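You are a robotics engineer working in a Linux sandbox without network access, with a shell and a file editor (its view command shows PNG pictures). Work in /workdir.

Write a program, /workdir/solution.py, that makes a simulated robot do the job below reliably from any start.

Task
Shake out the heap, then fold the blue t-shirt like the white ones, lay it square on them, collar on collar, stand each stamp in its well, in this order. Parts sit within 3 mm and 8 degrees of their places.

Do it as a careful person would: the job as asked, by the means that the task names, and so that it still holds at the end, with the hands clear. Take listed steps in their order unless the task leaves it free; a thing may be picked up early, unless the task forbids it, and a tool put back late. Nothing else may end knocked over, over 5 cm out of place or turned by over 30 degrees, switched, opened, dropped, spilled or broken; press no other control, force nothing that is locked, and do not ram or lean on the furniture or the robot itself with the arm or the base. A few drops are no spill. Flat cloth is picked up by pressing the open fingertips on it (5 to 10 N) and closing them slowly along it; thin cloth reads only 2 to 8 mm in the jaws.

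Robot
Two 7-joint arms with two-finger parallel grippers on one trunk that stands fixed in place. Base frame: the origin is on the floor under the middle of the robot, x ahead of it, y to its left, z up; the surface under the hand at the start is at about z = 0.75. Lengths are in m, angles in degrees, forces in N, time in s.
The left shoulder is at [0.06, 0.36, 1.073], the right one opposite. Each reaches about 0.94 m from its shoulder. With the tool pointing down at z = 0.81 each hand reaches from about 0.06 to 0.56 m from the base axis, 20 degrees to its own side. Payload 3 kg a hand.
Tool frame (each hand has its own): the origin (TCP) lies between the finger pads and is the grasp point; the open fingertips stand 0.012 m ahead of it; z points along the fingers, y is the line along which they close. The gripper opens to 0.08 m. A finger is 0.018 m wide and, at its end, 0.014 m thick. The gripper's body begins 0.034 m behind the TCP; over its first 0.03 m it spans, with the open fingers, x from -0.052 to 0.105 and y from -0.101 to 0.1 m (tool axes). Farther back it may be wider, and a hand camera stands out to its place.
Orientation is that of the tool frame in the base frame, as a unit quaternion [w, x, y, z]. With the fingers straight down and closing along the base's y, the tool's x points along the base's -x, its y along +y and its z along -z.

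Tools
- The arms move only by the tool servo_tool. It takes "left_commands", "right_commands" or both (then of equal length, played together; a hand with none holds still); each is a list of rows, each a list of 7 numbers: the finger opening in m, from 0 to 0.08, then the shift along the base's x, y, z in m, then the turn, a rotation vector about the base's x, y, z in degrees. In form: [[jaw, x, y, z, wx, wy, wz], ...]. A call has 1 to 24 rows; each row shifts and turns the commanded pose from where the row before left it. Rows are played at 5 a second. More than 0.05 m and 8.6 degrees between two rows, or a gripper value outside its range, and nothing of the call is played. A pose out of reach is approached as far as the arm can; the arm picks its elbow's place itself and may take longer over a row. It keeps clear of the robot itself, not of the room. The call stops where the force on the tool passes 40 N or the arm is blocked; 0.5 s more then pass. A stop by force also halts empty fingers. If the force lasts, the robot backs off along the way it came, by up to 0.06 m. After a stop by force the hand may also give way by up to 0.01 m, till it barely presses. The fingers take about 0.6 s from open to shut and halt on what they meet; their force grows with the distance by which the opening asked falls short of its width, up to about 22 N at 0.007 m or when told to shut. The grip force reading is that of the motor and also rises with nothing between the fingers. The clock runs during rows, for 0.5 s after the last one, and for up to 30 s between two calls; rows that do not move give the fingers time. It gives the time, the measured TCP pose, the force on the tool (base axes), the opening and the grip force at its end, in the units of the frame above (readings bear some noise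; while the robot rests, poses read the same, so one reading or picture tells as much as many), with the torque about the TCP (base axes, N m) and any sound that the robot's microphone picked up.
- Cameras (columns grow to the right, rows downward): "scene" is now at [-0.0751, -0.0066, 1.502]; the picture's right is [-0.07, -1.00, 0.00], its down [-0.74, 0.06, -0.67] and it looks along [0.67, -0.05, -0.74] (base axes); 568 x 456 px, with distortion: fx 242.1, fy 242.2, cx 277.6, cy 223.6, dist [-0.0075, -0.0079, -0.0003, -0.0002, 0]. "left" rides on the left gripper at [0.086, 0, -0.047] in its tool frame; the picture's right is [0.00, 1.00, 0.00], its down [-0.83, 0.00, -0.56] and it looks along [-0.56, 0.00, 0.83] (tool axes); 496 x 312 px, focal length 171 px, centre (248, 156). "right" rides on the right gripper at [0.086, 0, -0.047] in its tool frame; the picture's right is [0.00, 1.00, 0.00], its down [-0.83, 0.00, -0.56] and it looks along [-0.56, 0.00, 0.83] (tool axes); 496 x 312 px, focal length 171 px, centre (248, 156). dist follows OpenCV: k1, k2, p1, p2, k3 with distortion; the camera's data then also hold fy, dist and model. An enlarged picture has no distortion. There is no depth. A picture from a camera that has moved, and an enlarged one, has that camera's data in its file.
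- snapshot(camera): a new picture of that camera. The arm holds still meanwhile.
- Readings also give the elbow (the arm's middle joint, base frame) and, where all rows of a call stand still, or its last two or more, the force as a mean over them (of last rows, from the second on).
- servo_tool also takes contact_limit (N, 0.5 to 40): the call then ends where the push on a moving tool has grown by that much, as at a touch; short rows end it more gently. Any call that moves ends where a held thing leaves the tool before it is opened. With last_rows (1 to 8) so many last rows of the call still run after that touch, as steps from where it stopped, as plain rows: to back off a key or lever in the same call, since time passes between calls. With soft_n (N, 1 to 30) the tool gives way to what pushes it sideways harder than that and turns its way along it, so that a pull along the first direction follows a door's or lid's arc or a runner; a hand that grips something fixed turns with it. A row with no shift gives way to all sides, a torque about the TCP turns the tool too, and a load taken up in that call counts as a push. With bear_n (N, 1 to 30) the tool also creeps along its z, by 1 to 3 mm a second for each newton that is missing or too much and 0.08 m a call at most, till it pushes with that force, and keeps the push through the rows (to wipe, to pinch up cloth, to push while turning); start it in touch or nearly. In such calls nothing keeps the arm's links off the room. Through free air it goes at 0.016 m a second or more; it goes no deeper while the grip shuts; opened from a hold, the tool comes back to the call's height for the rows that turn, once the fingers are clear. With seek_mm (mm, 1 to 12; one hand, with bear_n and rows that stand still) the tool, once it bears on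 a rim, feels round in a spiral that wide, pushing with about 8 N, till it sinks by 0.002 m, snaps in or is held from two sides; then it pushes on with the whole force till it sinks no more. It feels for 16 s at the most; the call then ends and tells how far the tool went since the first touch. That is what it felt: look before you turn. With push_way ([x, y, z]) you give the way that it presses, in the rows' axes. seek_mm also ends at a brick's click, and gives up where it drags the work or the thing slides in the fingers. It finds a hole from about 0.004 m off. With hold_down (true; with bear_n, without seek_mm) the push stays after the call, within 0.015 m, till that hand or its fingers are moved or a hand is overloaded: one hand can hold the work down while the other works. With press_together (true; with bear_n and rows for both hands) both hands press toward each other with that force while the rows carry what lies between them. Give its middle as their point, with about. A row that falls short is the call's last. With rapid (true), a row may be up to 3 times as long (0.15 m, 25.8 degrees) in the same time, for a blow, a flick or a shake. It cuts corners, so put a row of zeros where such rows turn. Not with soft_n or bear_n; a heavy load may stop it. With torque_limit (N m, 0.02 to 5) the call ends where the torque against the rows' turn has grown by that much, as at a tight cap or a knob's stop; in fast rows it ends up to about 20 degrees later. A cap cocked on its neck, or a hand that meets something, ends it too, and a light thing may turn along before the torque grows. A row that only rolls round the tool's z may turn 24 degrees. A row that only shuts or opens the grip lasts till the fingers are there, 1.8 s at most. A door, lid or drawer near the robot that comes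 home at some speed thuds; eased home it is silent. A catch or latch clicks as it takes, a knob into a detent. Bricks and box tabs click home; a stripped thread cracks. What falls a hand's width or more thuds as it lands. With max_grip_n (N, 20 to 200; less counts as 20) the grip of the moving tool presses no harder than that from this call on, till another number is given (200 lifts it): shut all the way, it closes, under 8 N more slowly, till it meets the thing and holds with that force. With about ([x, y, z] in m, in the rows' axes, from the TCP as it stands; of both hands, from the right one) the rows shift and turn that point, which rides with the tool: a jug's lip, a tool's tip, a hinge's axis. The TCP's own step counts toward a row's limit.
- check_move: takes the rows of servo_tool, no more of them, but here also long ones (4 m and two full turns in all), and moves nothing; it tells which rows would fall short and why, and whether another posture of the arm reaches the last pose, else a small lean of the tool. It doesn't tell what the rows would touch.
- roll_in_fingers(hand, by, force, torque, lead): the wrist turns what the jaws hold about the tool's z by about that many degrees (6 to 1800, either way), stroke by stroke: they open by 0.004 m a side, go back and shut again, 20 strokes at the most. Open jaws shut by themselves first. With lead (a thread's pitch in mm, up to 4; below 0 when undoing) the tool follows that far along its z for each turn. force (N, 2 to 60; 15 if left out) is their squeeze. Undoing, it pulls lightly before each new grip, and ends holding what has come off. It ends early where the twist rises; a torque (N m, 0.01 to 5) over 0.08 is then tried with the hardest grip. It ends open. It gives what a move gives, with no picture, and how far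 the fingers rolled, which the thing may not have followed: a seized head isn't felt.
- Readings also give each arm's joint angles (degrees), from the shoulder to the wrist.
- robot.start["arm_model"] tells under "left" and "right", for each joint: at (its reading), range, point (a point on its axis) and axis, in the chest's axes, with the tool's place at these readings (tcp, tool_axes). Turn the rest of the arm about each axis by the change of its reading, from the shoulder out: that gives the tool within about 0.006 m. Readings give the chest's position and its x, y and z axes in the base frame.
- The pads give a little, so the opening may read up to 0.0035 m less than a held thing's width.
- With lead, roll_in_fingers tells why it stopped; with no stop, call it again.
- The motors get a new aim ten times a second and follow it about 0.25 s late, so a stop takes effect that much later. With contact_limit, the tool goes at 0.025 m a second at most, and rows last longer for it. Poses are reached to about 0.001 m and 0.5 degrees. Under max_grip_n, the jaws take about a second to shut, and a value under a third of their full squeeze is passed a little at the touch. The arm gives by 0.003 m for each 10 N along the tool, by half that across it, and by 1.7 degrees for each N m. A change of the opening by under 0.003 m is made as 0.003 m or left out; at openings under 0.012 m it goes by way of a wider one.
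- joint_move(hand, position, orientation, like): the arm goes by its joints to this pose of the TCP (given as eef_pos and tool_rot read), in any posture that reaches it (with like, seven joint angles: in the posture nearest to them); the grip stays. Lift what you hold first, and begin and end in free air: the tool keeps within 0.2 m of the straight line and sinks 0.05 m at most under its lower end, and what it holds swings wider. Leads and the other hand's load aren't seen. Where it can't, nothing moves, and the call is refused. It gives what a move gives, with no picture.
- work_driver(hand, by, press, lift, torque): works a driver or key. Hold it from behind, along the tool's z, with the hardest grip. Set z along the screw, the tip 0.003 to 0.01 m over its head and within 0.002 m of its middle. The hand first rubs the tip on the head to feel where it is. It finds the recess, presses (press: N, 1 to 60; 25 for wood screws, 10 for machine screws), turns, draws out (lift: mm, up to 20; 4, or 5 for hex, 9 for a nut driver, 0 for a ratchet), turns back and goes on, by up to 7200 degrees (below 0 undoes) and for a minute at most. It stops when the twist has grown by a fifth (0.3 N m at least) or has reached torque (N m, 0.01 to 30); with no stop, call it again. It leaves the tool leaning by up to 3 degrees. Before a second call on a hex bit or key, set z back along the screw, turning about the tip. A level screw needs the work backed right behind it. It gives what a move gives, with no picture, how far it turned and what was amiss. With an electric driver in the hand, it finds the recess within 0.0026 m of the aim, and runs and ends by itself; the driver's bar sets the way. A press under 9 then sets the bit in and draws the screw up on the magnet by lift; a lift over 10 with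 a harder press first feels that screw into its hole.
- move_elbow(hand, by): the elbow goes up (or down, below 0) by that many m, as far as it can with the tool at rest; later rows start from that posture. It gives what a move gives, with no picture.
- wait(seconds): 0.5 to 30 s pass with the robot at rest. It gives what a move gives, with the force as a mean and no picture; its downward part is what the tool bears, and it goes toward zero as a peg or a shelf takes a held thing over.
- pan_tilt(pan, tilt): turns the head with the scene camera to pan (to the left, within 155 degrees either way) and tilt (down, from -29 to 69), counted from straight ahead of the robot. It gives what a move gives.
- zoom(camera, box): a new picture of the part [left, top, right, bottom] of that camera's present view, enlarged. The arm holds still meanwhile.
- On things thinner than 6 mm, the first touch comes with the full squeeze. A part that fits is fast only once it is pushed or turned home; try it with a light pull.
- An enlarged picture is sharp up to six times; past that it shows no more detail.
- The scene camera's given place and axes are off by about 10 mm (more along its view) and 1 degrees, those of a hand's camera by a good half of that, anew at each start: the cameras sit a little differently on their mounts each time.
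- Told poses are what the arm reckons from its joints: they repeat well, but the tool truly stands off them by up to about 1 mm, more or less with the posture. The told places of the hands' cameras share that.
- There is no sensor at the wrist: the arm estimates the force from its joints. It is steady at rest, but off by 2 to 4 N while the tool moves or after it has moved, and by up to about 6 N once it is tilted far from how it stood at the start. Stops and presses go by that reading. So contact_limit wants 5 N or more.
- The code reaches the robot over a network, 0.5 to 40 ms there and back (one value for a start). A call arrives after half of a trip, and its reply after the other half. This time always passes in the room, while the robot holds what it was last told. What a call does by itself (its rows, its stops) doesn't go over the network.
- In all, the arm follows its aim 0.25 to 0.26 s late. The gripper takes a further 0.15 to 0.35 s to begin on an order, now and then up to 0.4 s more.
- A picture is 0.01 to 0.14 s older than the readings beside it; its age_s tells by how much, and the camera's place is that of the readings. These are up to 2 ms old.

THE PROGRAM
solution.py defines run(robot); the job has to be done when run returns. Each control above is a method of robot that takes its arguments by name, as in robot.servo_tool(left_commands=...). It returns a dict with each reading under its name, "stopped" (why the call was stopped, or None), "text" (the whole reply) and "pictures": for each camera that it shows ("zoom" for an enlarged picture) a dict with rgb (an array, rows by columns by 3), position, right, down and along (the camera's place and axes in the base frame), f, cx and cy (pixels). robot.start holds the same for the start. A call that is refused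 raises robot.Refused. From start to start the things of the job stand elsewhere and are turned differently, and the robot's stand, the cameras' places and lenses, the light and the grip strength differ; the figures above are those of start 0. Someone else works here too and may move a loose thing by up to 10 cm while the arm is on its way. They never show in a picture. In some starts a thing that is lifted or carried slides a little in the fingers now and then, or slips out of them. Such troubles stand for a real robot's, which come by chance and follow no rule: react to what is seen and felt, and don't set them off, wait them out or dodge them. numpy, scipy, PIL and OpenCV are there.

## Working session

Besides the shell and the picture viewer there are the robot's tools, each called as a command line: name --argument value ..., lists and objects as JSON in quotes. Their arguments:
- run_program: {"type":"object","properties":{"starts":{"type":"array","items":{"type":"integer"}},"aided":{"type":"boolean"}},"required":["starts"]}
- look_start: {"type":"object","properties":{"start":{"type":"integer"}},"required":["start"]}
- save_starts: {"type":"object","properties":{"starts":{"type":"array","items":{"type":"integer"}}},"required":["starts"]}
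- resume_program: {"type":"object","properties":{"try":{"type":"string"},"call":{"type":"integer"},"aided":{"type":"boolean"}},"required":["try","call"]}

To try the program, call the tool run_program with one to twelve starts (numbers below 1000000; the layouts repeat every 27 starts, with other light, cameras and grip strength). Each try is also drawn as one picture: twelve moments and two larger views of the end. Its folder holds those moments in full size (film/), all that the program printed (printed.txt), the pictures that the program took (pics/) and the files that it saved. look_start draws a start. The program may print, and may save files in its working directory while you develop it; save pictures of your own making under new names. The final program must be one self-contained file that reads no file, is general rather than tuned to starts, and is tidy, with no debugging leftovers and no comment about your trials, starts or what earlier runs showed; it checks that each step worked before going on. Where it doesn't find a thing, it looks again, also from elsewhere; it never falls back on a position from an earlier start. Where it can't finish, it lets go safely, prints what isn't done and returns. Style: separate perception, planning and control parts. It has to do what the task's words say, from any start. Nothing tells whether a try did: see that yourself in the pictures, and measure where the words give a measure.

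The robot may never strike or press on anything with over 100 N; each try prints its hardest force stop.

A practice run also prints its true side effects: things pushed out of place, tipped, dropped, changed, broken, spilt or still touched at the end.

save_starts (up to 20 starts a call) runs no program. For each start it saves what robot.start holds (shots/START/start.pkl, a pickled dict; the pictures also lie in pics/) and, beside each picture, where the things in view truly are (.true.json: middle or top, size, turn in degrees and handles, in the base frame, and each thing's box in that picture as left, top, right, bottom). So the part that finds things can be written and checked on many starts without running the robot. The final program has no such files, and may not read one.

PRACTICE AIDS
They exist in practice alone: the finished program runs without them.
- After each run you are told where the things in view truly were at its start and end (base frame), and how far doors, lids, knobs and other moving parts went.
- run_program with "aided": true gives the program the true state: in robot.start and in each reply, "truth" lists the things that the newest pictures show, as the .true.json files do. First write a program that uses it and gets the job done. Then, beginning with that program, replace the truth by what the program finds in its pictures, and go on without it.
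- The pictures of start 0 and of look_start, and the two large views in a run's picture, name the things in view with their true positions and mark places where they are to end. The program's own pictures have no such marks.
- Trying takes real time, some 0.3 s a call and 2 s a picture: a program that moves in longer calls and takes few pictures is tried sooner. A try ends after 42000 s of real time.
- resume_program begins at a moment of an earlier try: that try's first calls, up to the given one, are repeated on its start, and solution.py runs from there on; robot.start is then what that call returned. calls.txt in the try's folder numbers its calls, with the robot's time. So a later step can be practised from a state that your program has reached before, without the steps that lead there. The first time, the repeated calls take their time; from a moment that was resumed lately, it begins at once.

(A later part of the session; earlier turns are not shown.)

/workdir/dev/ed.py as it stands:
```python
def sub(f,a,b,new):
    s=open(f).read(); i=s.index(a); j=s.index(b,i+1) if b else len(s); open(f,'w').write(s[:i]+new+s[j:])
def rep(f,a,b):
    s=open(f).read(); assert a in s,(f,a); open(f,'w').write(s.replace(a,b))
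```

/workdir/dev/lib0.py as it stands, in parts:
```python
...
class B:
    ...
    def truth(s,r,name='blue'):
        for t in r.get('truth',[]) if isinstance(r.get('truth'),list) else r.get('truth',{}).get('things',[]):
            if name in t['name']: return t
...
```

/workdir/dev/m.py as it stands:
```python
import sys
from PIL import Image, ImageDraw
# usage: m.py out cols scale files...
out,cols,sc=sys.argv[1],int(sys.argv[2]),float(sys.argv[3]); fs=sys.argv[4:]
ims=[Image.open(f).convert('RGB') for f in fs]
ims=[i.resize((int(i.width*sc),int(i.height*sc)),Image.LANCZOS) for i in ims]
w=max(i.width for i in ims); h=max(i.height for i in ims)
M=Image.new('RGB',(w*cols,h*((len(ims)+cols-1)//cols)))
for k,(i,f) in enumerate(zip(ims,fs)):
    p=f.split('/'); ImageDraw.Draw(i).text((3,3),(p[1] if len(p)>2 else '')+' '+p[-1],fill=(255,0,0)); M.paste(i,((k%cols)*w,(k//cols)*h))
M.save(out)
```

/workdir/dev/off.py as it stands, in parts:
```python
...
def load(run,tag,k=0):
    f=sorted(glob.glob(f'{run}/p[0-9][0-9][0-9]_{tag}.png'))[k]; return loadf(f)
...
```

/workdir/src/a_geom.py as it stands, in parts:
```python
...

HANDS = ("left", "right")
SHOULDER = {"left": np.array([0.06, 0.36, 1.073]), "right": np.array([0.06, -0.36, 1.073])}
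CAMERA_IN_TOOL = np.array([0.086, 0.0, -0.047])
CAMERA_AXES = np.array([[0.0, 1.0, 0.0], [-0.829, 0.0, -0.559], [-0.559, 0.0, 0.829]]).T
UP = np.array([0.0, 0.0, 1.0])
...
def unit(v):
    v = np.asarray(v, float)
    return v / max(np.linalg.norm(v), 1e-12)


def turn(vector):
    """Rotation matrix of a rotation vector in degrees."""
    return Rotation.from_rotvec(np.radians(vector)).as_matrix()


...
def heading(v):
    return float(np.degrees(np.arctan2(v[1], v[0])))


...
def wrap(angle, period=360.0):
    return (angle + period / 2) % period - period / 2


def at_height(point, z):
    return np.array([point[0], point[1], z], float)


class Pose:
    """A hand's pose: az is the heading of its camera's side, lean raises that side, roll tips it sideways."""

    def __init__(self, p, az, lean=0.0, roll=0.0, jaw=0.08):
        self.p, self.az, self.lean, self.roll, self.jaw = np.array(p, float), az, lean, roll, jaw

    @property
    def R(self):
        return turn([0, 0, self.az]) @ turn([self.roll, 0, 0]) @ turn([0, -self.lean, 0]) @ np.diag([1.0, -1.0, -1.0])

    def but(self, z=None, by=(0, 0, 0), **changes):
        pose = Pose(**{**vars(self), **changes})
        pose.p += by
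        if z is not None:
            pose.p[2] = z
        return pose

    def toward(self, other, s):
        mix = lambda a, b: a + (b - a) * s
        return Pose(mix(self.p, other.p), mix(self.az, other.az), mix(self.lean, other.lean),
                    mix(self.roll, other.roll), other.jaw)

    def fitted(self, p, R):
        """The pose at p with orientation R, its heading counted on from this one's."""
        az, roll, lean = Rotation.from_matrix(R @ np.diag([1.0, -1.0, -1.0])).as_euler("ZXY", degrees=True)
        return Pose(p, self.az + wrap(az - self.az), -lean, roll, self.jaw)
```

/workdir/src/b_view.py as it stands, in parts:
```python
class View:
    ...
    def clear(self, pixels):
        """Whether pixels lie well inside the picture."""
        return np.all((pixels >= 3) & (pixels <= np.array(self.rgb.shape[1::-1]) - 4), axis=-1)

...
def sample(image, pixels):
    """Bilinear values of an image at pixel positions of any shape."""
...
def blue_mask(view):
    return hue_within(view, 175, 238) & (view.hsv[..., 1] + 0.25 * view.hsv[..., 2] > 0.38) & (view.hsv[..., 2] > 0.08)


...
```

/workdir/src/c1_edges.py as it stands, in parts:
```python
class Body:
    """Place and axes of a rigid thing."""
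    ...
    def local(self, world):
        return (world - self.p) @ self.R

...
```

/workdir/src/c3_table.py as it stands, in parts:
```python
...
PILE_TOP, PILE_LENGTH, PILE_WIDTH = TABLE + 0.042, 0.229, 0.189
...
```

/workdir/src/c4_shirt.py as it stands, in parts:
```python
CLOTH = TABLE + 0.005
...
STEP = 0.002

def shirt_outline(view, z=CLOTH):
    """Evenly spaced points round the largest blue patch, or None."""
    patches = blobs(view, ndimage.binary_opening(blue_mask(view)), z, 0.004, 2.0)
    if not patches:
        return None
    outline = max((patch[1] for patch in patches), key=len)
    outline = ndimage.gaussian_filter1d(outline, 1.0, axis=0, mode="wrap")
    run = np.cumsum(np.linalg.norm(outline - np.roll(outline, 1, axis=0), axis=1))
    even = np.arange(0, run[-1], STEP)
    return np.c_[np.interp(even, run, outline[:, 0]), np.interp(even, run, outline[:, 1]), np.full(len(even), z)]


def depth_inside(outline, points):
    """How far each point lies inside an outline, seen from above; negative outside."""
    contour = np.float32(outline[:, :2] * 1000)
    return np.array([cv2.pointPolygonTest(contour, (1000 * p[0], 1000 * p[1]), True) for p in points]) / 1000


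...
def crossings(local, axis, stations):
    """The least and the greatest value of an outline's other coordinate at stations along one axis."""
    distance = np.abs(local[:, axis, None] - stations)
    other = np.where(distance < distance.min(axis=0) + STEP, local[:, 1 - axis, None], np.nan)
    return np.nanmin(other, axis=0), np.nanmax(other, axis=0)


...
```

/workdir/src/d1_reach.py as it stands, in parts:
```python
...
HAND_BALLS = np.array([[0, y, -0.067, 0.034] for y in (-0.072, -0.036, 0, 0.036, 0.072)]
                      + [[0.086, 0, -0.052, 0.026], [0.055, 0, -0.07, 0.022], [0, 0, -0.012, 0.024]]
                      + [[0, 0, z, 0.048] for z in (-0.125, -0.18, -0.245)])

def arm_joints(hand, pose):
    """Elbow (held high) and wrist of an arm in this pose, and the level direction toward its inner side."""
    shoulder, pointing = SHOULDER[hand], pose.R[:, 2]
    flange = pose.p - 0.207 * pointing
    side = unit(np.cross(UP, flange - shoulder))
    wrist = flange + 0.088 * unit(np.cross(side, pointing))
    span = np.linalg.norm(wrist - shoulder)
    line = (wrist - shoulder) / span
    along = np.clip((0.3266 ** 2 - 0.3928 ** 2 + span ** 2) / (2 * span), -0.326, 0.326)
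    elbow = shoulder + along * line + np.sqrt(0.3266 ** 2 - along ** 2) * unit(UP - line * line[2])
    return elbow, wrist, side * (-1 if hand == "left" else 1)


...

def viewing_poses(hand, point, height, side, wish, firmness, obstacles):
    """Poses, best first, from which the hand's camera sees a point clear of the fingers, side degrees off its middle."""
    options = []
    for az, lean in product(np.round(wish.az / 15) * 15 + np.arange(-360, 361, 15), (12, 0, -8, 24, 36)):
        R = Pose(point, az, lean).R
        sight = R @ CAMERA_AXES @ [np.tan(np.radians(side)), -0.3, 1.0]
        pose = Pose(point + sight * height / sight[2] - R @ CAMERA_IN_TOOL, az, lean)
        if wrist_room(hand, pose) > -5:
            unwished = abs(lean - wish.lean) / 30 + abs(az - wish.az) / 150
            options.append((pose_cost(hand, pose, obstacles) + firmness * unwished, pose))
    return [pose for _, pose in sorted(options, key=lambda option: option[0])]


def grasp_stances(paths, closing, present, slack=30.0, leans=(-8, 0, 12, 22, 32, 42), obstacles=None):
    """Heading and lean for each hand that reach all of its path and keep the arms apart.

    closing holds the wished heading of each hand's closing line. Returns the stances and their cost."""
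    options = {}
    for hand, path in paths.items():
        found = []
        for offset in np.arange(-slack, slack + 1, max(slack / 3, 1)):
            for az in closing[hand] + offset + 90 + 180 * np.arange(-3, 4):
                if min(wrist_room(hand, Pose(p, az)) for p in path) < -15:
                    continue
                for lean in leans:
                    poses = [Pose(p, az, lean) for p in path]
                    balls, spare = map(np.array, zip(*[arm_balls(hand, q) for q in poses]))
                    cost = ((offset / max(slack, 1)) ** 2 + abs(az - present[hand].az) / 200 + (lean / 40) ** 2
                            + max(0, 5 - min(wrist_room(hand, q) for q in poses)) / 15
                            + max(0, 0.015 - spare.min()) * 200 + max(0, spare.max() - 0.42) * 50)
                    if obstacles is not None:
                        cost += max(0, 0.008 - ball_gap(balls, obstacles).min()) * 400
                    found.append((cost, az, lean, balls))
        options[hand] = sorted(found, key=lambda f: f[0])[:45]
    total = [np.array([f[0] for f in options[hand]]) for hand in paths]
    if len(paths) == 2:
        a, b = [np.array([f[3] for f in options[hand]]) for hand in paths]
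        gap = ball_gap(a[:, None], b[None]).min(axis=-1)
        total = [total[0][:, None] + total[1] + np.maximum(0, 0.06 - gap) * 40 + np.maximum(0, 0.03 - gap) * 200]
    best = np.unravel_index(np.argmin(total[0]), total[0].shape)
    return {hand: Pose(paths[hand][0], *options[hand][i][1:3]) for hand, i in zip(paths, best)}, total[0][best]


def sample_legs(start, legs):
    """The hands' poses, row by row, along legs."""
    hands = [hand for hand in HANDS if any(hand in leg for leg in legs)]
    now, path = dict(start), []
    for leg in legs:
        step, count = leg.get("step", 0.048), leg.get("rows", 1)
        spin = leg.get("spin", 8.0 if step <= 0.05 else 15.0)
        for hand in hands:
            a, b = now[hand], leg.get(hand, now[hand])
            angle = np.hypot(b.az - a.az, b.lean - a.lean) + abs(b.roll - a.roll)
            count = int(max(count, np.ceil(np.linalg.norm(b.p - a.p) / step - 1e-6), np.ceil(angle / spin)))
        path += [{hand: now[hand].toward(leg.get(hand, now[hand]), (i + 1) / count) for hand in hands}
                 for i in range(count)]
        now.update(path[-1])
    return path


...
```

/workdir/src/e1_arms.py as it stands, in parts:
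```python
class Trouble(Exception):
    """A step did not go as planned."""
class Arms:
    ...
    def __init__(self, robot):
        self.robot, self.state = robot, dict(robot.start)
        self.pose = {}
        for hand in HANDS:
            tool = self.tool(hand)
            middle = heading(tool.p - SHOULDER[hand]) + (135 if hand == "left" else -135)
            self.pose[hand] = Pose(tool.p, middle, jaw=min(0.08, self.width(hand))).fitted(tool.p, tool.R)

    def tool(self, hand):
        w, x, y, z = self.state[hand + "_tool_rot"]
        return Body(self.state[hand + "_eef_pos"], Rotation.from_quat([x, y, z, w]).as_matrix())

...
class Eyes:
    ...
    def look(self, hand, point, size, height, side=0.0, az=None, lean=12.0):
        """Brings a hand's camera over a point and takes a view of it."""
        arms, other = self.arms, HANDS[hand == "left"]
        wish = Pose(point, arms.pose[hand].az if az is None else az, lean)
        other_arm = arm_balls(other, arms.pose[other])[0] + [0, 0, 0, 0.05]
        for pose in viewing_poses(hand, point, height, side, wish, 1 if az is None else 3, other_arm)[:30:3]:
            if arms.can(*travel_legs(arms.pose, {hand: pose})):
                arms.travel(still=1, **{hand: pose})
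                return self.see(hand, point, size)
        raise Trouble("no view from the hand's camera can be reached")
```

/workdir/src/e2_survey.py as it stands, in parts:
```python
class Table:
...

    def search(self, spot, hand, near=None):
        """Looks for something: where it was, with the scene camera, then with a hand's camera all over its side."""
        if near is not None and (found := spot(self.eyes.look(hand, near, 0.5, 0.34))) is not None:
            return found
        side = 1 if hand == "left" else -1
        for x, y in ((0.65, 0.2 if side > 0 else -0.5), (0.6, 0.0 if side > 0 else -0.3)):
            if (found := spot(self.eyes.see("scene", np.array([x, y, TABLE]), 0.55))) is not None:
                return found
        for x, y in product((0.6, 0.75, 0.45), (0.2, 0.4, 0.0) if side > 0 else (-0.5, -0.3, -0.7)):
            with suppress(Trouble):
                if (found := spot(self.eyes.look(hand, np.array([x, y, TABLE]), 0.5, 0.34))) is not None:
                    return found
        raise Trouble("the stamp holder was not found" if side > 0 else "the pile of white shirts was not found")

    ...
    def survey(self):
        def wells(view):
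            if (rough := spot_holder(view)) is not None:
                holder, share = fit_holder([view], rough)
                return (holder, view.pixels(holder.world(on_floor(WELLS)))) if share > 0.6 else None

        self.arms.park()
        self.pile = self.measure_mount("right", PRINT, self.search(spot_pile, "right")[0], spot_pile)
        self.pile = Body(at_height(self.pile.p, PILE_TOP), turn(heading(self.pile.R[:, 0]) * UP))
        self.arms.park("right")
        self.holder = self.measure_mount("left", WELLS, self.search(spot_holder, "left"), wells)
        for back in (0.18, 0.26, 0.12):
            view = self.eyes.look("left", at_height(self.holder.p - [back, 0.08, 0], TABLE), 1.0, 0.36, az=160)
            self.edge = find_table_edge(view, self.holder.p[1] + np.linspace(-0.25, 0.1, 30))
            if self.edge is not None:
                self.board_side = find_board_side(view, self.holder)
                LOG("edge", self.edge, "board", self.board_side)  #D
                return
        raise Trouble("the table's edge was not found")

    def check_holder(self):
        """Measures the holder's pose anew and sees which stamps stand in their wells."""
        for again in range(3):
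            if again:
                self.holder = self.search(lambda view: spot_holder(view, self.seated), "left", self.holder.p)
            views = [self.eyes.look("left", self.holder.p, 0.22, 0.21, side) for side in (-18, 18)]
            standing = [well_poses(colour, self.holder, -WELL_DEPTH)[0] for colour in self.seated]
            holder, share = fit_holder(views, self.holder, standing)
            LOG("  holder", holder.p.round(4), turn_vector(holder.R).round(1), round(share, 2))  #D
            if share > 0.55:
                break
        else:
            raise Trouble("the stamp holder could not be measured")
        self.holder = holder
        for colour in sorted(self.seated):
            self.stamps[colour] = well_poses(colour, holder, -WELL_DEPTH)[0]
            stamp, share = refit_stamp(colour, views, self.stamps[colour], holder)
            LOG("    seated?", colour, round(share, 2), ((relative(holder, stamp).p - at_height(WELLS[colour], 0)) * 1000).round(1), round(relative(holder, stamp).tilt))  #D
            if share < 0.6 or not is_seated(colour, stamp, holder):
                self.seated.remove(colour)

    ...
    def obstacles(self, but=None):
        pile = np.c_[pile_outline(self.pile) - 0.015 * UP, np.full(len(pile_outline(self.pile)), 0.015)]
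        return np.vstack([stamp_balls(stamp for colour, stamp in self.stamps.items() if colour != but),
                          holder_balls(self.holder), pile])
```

```bash
cd /workdir; python - <<'E'
exec(open('dev/ed.py').read())
sub('src/c4_shirt.py','def shirt_outline','def depth_inside','''def shirt_outline(views, middle, z=CLOTH, reach=0.4):
    """Evenly spaced points round the largest patch near a place that is blue in all views, or None."""
    steps = np.arange(-reach, reach, STEP / 2)
    spots = at_height(middle, z) + np.stack(np.broadcast_arrays(steps[None], steps[:, None], 0), axis=-1)
    blue = np.ones(spots.shape[:2], bool)
    for view in views:
        pixels = view.pixels(spots)
        blue &= (sample(ndimage.binary_opening(blue_mask(view)).astype(np.float32), pixels) > 0.5) & view.clear(pixels)
    contours = cv2.findContours(blue.astype(np.uint8), cv2.RETR_EXTERNAL, cv2.CHAIN_APPROX_NONE)[0]
    contour = max(contours, key=cv2.contourArea, default=None)
    if contour is None or cv2.contourArea(contour) * (STEP / 2) ** 2 < 0.003:
        return None
    outline = ndimage.gaussian_filter1d(spots[contour[:, 0, 1], contour[:, 0, 0]], 1.5, axis=0, mode="wrap")
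    run = np.cumsum(np.linalg.norm(outline - np.roll(outline, 1, axis=0), axis=1))
    return np.transpose([np.interp(np.arange(0, run[-1], STEP), run, values) for values in outline.T])


''')
# geometry that broadcasts
rep('src/a_geom.py','''    return v / max(np.linalg.norm(v), 1e-12)''','''    return v / np.maximum(np.linalg.norm(v, axis=-1, keepdims=True), 1e-12)''')
rep('src/a_geom.py','''lean raises that side, roll tips it sideways."""''','''lean raises that side, roll tips it sideways.

    With arrays in its fields it stands for many poses at once."""''')
rep('src/a_geom.py','''        return turn([0, 0, self.az]) @ turn([self.roll, 0, 0]) @ turn([0, -self.lean, 0]) @ np.diag([1.0, -1.0, -1.0])
''','''        angles = np.stack(np.broadcast_arrays(self.az, self.roll, -self.lean), axis=-1)
        axes = Rotation.from_euler("ZXY", angles.reshape(-1, 3), degrees=True).as_matrix() * [1, -1, -1]
        return axes.reshape(angles.shape + (3,))
''')
rep('src/a_geom.py','R @ np.diag([1.0, -1.0, -1.0])','R * [1, -1, -1]')
f='src/d1_reach.py'
sub(f,'def arm_joints','def viewing_poses','''ARM_BALLS = np.array([[s, 0, 0.055] for s in (0, 0.25, 0.5, 0.75, 1)] + [[s, 0.085, 0.045] for s in (0, 0.2, 0.4)])


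def other_hand(hand):
    return HANDS[hand == "left"]


def arm_joints(hand, pose):
    """Elbow (held high) and wrist of an arm in this pose, and the level direction toward its inner side."""
    shoulder, pointing = SHOULDER[hand], pose.R[..., 2]
    flange = pose.p - 0.207 * pointing
    side = unit(np.cross(UP, flange - shoulder))
    wrist = flange + 0.088 * unit(np.cross(side, pointing))
    span = np.linalg.norm(wrist - shoulder, axis=-1, keepdims=True)
    line = (wrist - shoulder) / span
    along = np.clip((0.3266 ** 2 - 0.3928 ** 2 + span ** 2) / (2 * span), -0.326, 0.326)
    elbow = shoulder + along * line + np.sqrt(0.3266 ** 2 - along ** 2) * unit(UP - line * line[..., 2:])
    return elbow, wrist, -SIDE[hand] * side


def balls_at(middles, radii):
    return np.concatenate([middles, np.broadcast_to(radii, middles.shape[:-1])[..., None]], axis=-1)


def tool_balls(pose, balls):
    return balls_at(pose.p[..., None, :] + balls[:, :3] @ pose.R.swapaxes(-1, -2), balls[:, 3])


def arm_balls(hand, pose):
    """Balls (x, y, z, radius) that cover hand and forearm, and the reach that the arm has to spare."""
    elbow, wrist, inward = (point[..., None, :] for point in arm_joints(hand, pose))
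    forearm = balls_at(wrist + (elbow - wrist) * ARM_BALLS[:, :1] + inward * ARM_BALLS[:, 1:2], ARM_BALLS[:, 2])
    return (np.concatenate([tool_balls(pose, HAND_BALLS), forearm], axis=-2),
            0.715 - np.linalg.norm(wrist[..., 0, :] - SHOULDER[hand], axis=-1))


def ball_gap(balls, others):
    """The smallest gap between each set of balls and one set of others."""
    gaps = (cdist(balls.reshape(-1, 4)[:, :3], others[:, :3]) - others[:, 3]).min(axis=1)
    return (gaps.reshape(balls.shape[:-1]) - balls[..., 3]).min(axis=-1)


def wrist_middle(hand, point):
    """The hand's heading at which its wrist is halfway between the stops."""
    line = point - SHOULDER[hand]
    return np.degrees(np.arctan2(line[..., 1], line[..., 0])) + 135 * SIDE[hand]


def wrist_room(hand, pose):
    """Degrees that the wrist can still roll before its stop."""
    return 164 - abs(pose.az - wrist_middle(hand, pose.p))


def pose_cost(hand, pose, obstacles=None):
    """How awkward a pose is: near the end of the reach or of the wrist's roll, tilted, or close to obstacles."""
    balls, spare = arm_balls(hand, pose)
    cost = ((pose.lean / 40) ** 2 + (pose.roll / 20) ** 2 + np.maximum(0, 10 - wrist_room(hand, pose)) / 12
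            + np.maximum(0, 0.015 - spare) * 200 + np.maximum(0, spare - 0.44) * 30)
    if obstacles is not None:
        fingers = np.array([[0, s * (pose.jaw / 2 + 0.008), z, 0.012] for s in (-1, 1) for z in (0.002, -0.015)])
        cost += np.maximum(0, 0.006 - ball_gap(np.concatenate([balls, tool_balls(pose, fingers)], axis=-2), obstacles)) * 500
    return cost


''')
rep(f,')])\n\n\nARM_BALLS',')])\nARM_BALLS')
sub(f,'def grasp_stances','def sample_legs','')
rep('src/a_geom.py','HANDS = ("left", "right")\n','HANDS = ("left", "right")\nSIDE = {"left": 1, "right": -1}\n')
rep('src/e1_arms.py','''            middle = heading(tool.p - SHOULDER[hand]) + (135 if hand == "left" else -135)
            self.pose[hand] = Pose(tool.p, middle, jaw''','''            self.pose[hand] = Pose(tool.p, wrist_middle(hand, tool.p), jaw''')
rep('src/e1_arms.py','HANDS[hand == "left"]','other_hand(hand)')
rep('src/e2_survey.py','side = 1 if hand == "left" else -1','side = SIDE[hand]')
rep('src/e2_survey.py','1 if hand == "left" else -1','SIDE[hand]')
rep('src/e2_survey.py','def search(self, spot, hand, near=None):','def search(self, name, spot, hand, near=None):')
rep('src/e2_survey.py','''raise Trouble("the stamp holder was not found" if side > 0 else "the pile of white shirts was not found")''','''raise Trouble(f"the {name} was not found")''')
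rep('src/e2_survey.py','self.search(spot_pile, "right")','self.search("white pile", spot_pile, "right")')
rep('src/e2_survey.py','self.search(spot_holder, "left")','self.search("stamp holder", spot_holder, "left")')
rep('src/e2_survey.py','self.search(lambda view','self.search("stamp holder", lambda view')
E
sed -n 1,60p src/c2_stamps.py; grep -n "on_floor" src/*.py | head -3
```

```text
def ring(count, along, across=None, phase=0.0):
    return direction(phase + np.arange(count) * 360 / count).T * [along, across or along]


def blunt_triangle(side, tip):
    half = (2 * side - tip) * np.tan(np.pi / 6)
    return np.array([direction(a) * tip + direction(a + 90) * s * half for a in (0, 120, 240) for s in (-1, 1)])


def stamp_outline(colour, z, grow=0.0):
    flat = {"red": lambda: ring(24, 0.0180 + grow),
            "green": lambda: ring(4, (0.0155 + grow) * 2 ** 0.5, phase=45),
            "orange": lambda: blunt_triangle(0.0127 + grow, 0.0229 + grow),
            "purple": lambda: ring(6, (0.0170 + grow) / np.cos(np.pi / 6), phase=30),
            "yellow": lambda: ring(28, 0.0130 + grow, 0.0220 + grow)}[colour]()
    return np.c_[flat, np.full(len(flat), z)]


WELLS = {"red": (0.0252, 0.056), "green": (0.0252, 0.0), "orange": (0.0207, -0.056),
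         "purple": (-0.0257, 0.029), "yellow": (-0.0257, -0.029)}
SYMMETRY = {"red": 15, "green": 90, "orange": 120, "purple": 60, "yellow": 180}
SOLE, WOOD_TOP, SOLE_INSET = 0.002, 0.016, 0.0016
HEAD = np.array([0.0, 0.0, 0.041])
KNOB = np.array([[0.0075, WOOD_TOP], [0.0067, 0.030], [0.0103, 0.037], [0.0105, 0.0443], [0.009, 0.0473], [0.004, 0.051]])
STAMP_BALLS = np.array([[0, 0, 0.009, 0.023], [0, 0, 0.036, 0.016]])
HOLDER_TOP, WELL_DEPTH, WELL_PLAY = TABLE + 0.027, 0.010, 0.0003
KNOB_JAW, STAMP_GRIP = 0.036, 28


def on_floor(places):
    """The places of a table of marks as points with z = 0."""
    return np.c_[list(places.values()), np.zeros(len(places))]


def hidden_by(balls, points, camera):
    """Whether any ball lies between each point and the camera."""
    ways = camera - points
    ways /= np.linalg.norm(ways, axis=1, keepdims=True)
    offsets = balls[None, :, :3] - points[:, None]
    along = np.maximum(np.sum(offsets * ways[:, None], axis=-1), 0)
    return (np.linalg.norm(offsets - along[..., None] * ways[:, None], axis=-1) < balls[:, 3]).any(axis=1)


def stamp_balls(stamps):
    return np.vstack([np.zeros((1, 4))] + [np.c_[s.world(STAMP_BALLS[:, :3]), STAMP_BALLS[:, 3]] for s in stamps])


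def knob_rings(profile):
    return np.vstack([np.c_[ring(36, radius), np.full(36, z)] for radius, z in profile])


def silhouette(points, body, view):
    """Those of a convex part's points that make its outline in a view, and their pixels."""
    pixels = view.pixels(body.world(points)).astype(np.float32)
    hull = cv2.convexHull(pixels, returnPoints=False)[:, 0]
    return points[hull], pixels[hull]


def stamp_parts(colour):
    """The convex parts of a stamp from its foot upward: sole, wooden block, stem and head."""
src/c2_stamps.py:30:def on_floor(places):
src/c2_stamps.py:207:                gaps = np.linalg.norm(holder.world(on_floor(WELLS))[:, None, :2] - marks, axis=-1).min(axis=1)
src/c3_table.py:19:        if np.abs(pile.world(on_floor(PRINT))[:, :2] - seen).max() < 0.012:
```

```bash
cd /workdir; grep -E "^edge|truth" runs/008_start15/log.txt | cut -c1-260; cat > /tmp/t.py <<'E'
exec(open('dev/off.py').read())
v=load('runs/008_start15','pilez'); P=v.truth['folded white t-shirt']; pile=Body(at_height(P['centre'],PILE_TOP),turn(wrap(P['yaw']+90)*UP))
o=shirt_outline([v],pile.p,PILE_TOP+0.008); l=pile.local(o); print(l.min(0),l.max(0),crossings(l,0,np.array([-0.09,0,0.08])),crossings(l,1,np.array([-0.07,-0.05,0,0.05,0.07])))
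v=load('runs/007_start15','side-1z'); o=shirt_outline([v],[0.65,-0.1]); print(o.min(0),o.max(0),crossings(o,0,np.array([0.5,0.6,0.7,0.8,0.85])))
v=load('runs/007_start15','flatz'); o=shirt_outline([v],[0.65,-0.1]); print(o.min(0),o.max(0),crossings(o,0,np.array([0.5,0.6,0.7,0.8,0.85])))
E
python /tmp/t.py; python dev/m.py v/b.png 5 0.6 runs/008_start15/p00{1,4,5,6,9}_*.png
```

```text
   truth hem_mid {'own_corners': [[0.659, -0.105, 0.935], [0.648, -0.12, 0.904], [0.798, -0.098, 0.776], [0.812, -0.122, 0.768]], 'neck': [0.889, -0.113, 0.752], 'lies_open': 0.26, 'top_z': 0.935}
edge 0.6940026101185188 -0.10450371667791065 0.1672325573321993 0.896882058361305
   truth hang {'own_corners': [[0.829, -0.037, 0.771], [0.84, -0.125, 0.765], [0.816, -0.081, 0.885], [0.814, -0.111, 0.872]], 'neck': [0.782, -0.102, 0.792], 'lies_open': 0.1, 'top_z': 1.001}
   truth turned {'own_corners': [[0.671, -0.524, 0.812], [0.69, -0.448, 0.803], [0.701, -0.495, 0.927], [0.71, -0.466, 0.913]], 'neck': [0.745, -0.485, 0.837], 'lies_open': 0.09, 'top_z': 1.045}
   truth drape {'own_corners': [[0.663, -0.515, 0.766], [0.703, -0.436, 0.779], [0.611, -0.463, 0.827], [0.641, -0.433, 0.821]], 'neck': [0.709, -0.46, 0.793], 'lies_open': 0.17, 'top_z': 0.92}
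   truth end {'own_corners': [[0.631, -0.528, 0.798], [0.681, -0.422, 0.808], [0.562, -0.441, 0.811], [0.59, -0.413, 0.81]], 'neck': [0.659, -0.44, 0.817], 'lies_open': 0.23, 'top_z': 0.84}
[-0.118  -0.0979  0.008 ] [0.1049 0.0751 0.008 ] (array([-0.0913, -0.0905, -0.0959]), array([0.0742, 0.074 , 0.0631])) (array([-0.1177, -0.117 , -0.1112, -0.1056, -0.1017]), array([0.0908, 0.0967, 0.0951, 0.091 , 0.0607]))
[ 0.451  -0.1929  0.755 ] [ 0.879  -0.0281  0.755 ] (array([-0.191, -0.19 , -0.188, -0.186, -0.183]), array([-0.04  , -0.031 , -0.03  , -0.0335, -0.0521]))
[ 0.459  -0.3469  0.755 ] [0.8789 0.1201 0.755 ] (array([-0.27  , -0.263 , -0.26  , -0.3338, -0.2412]), array([ 0.049 ,  0.044 ,  0.046 ,  0.1201, -0.0944]))
```

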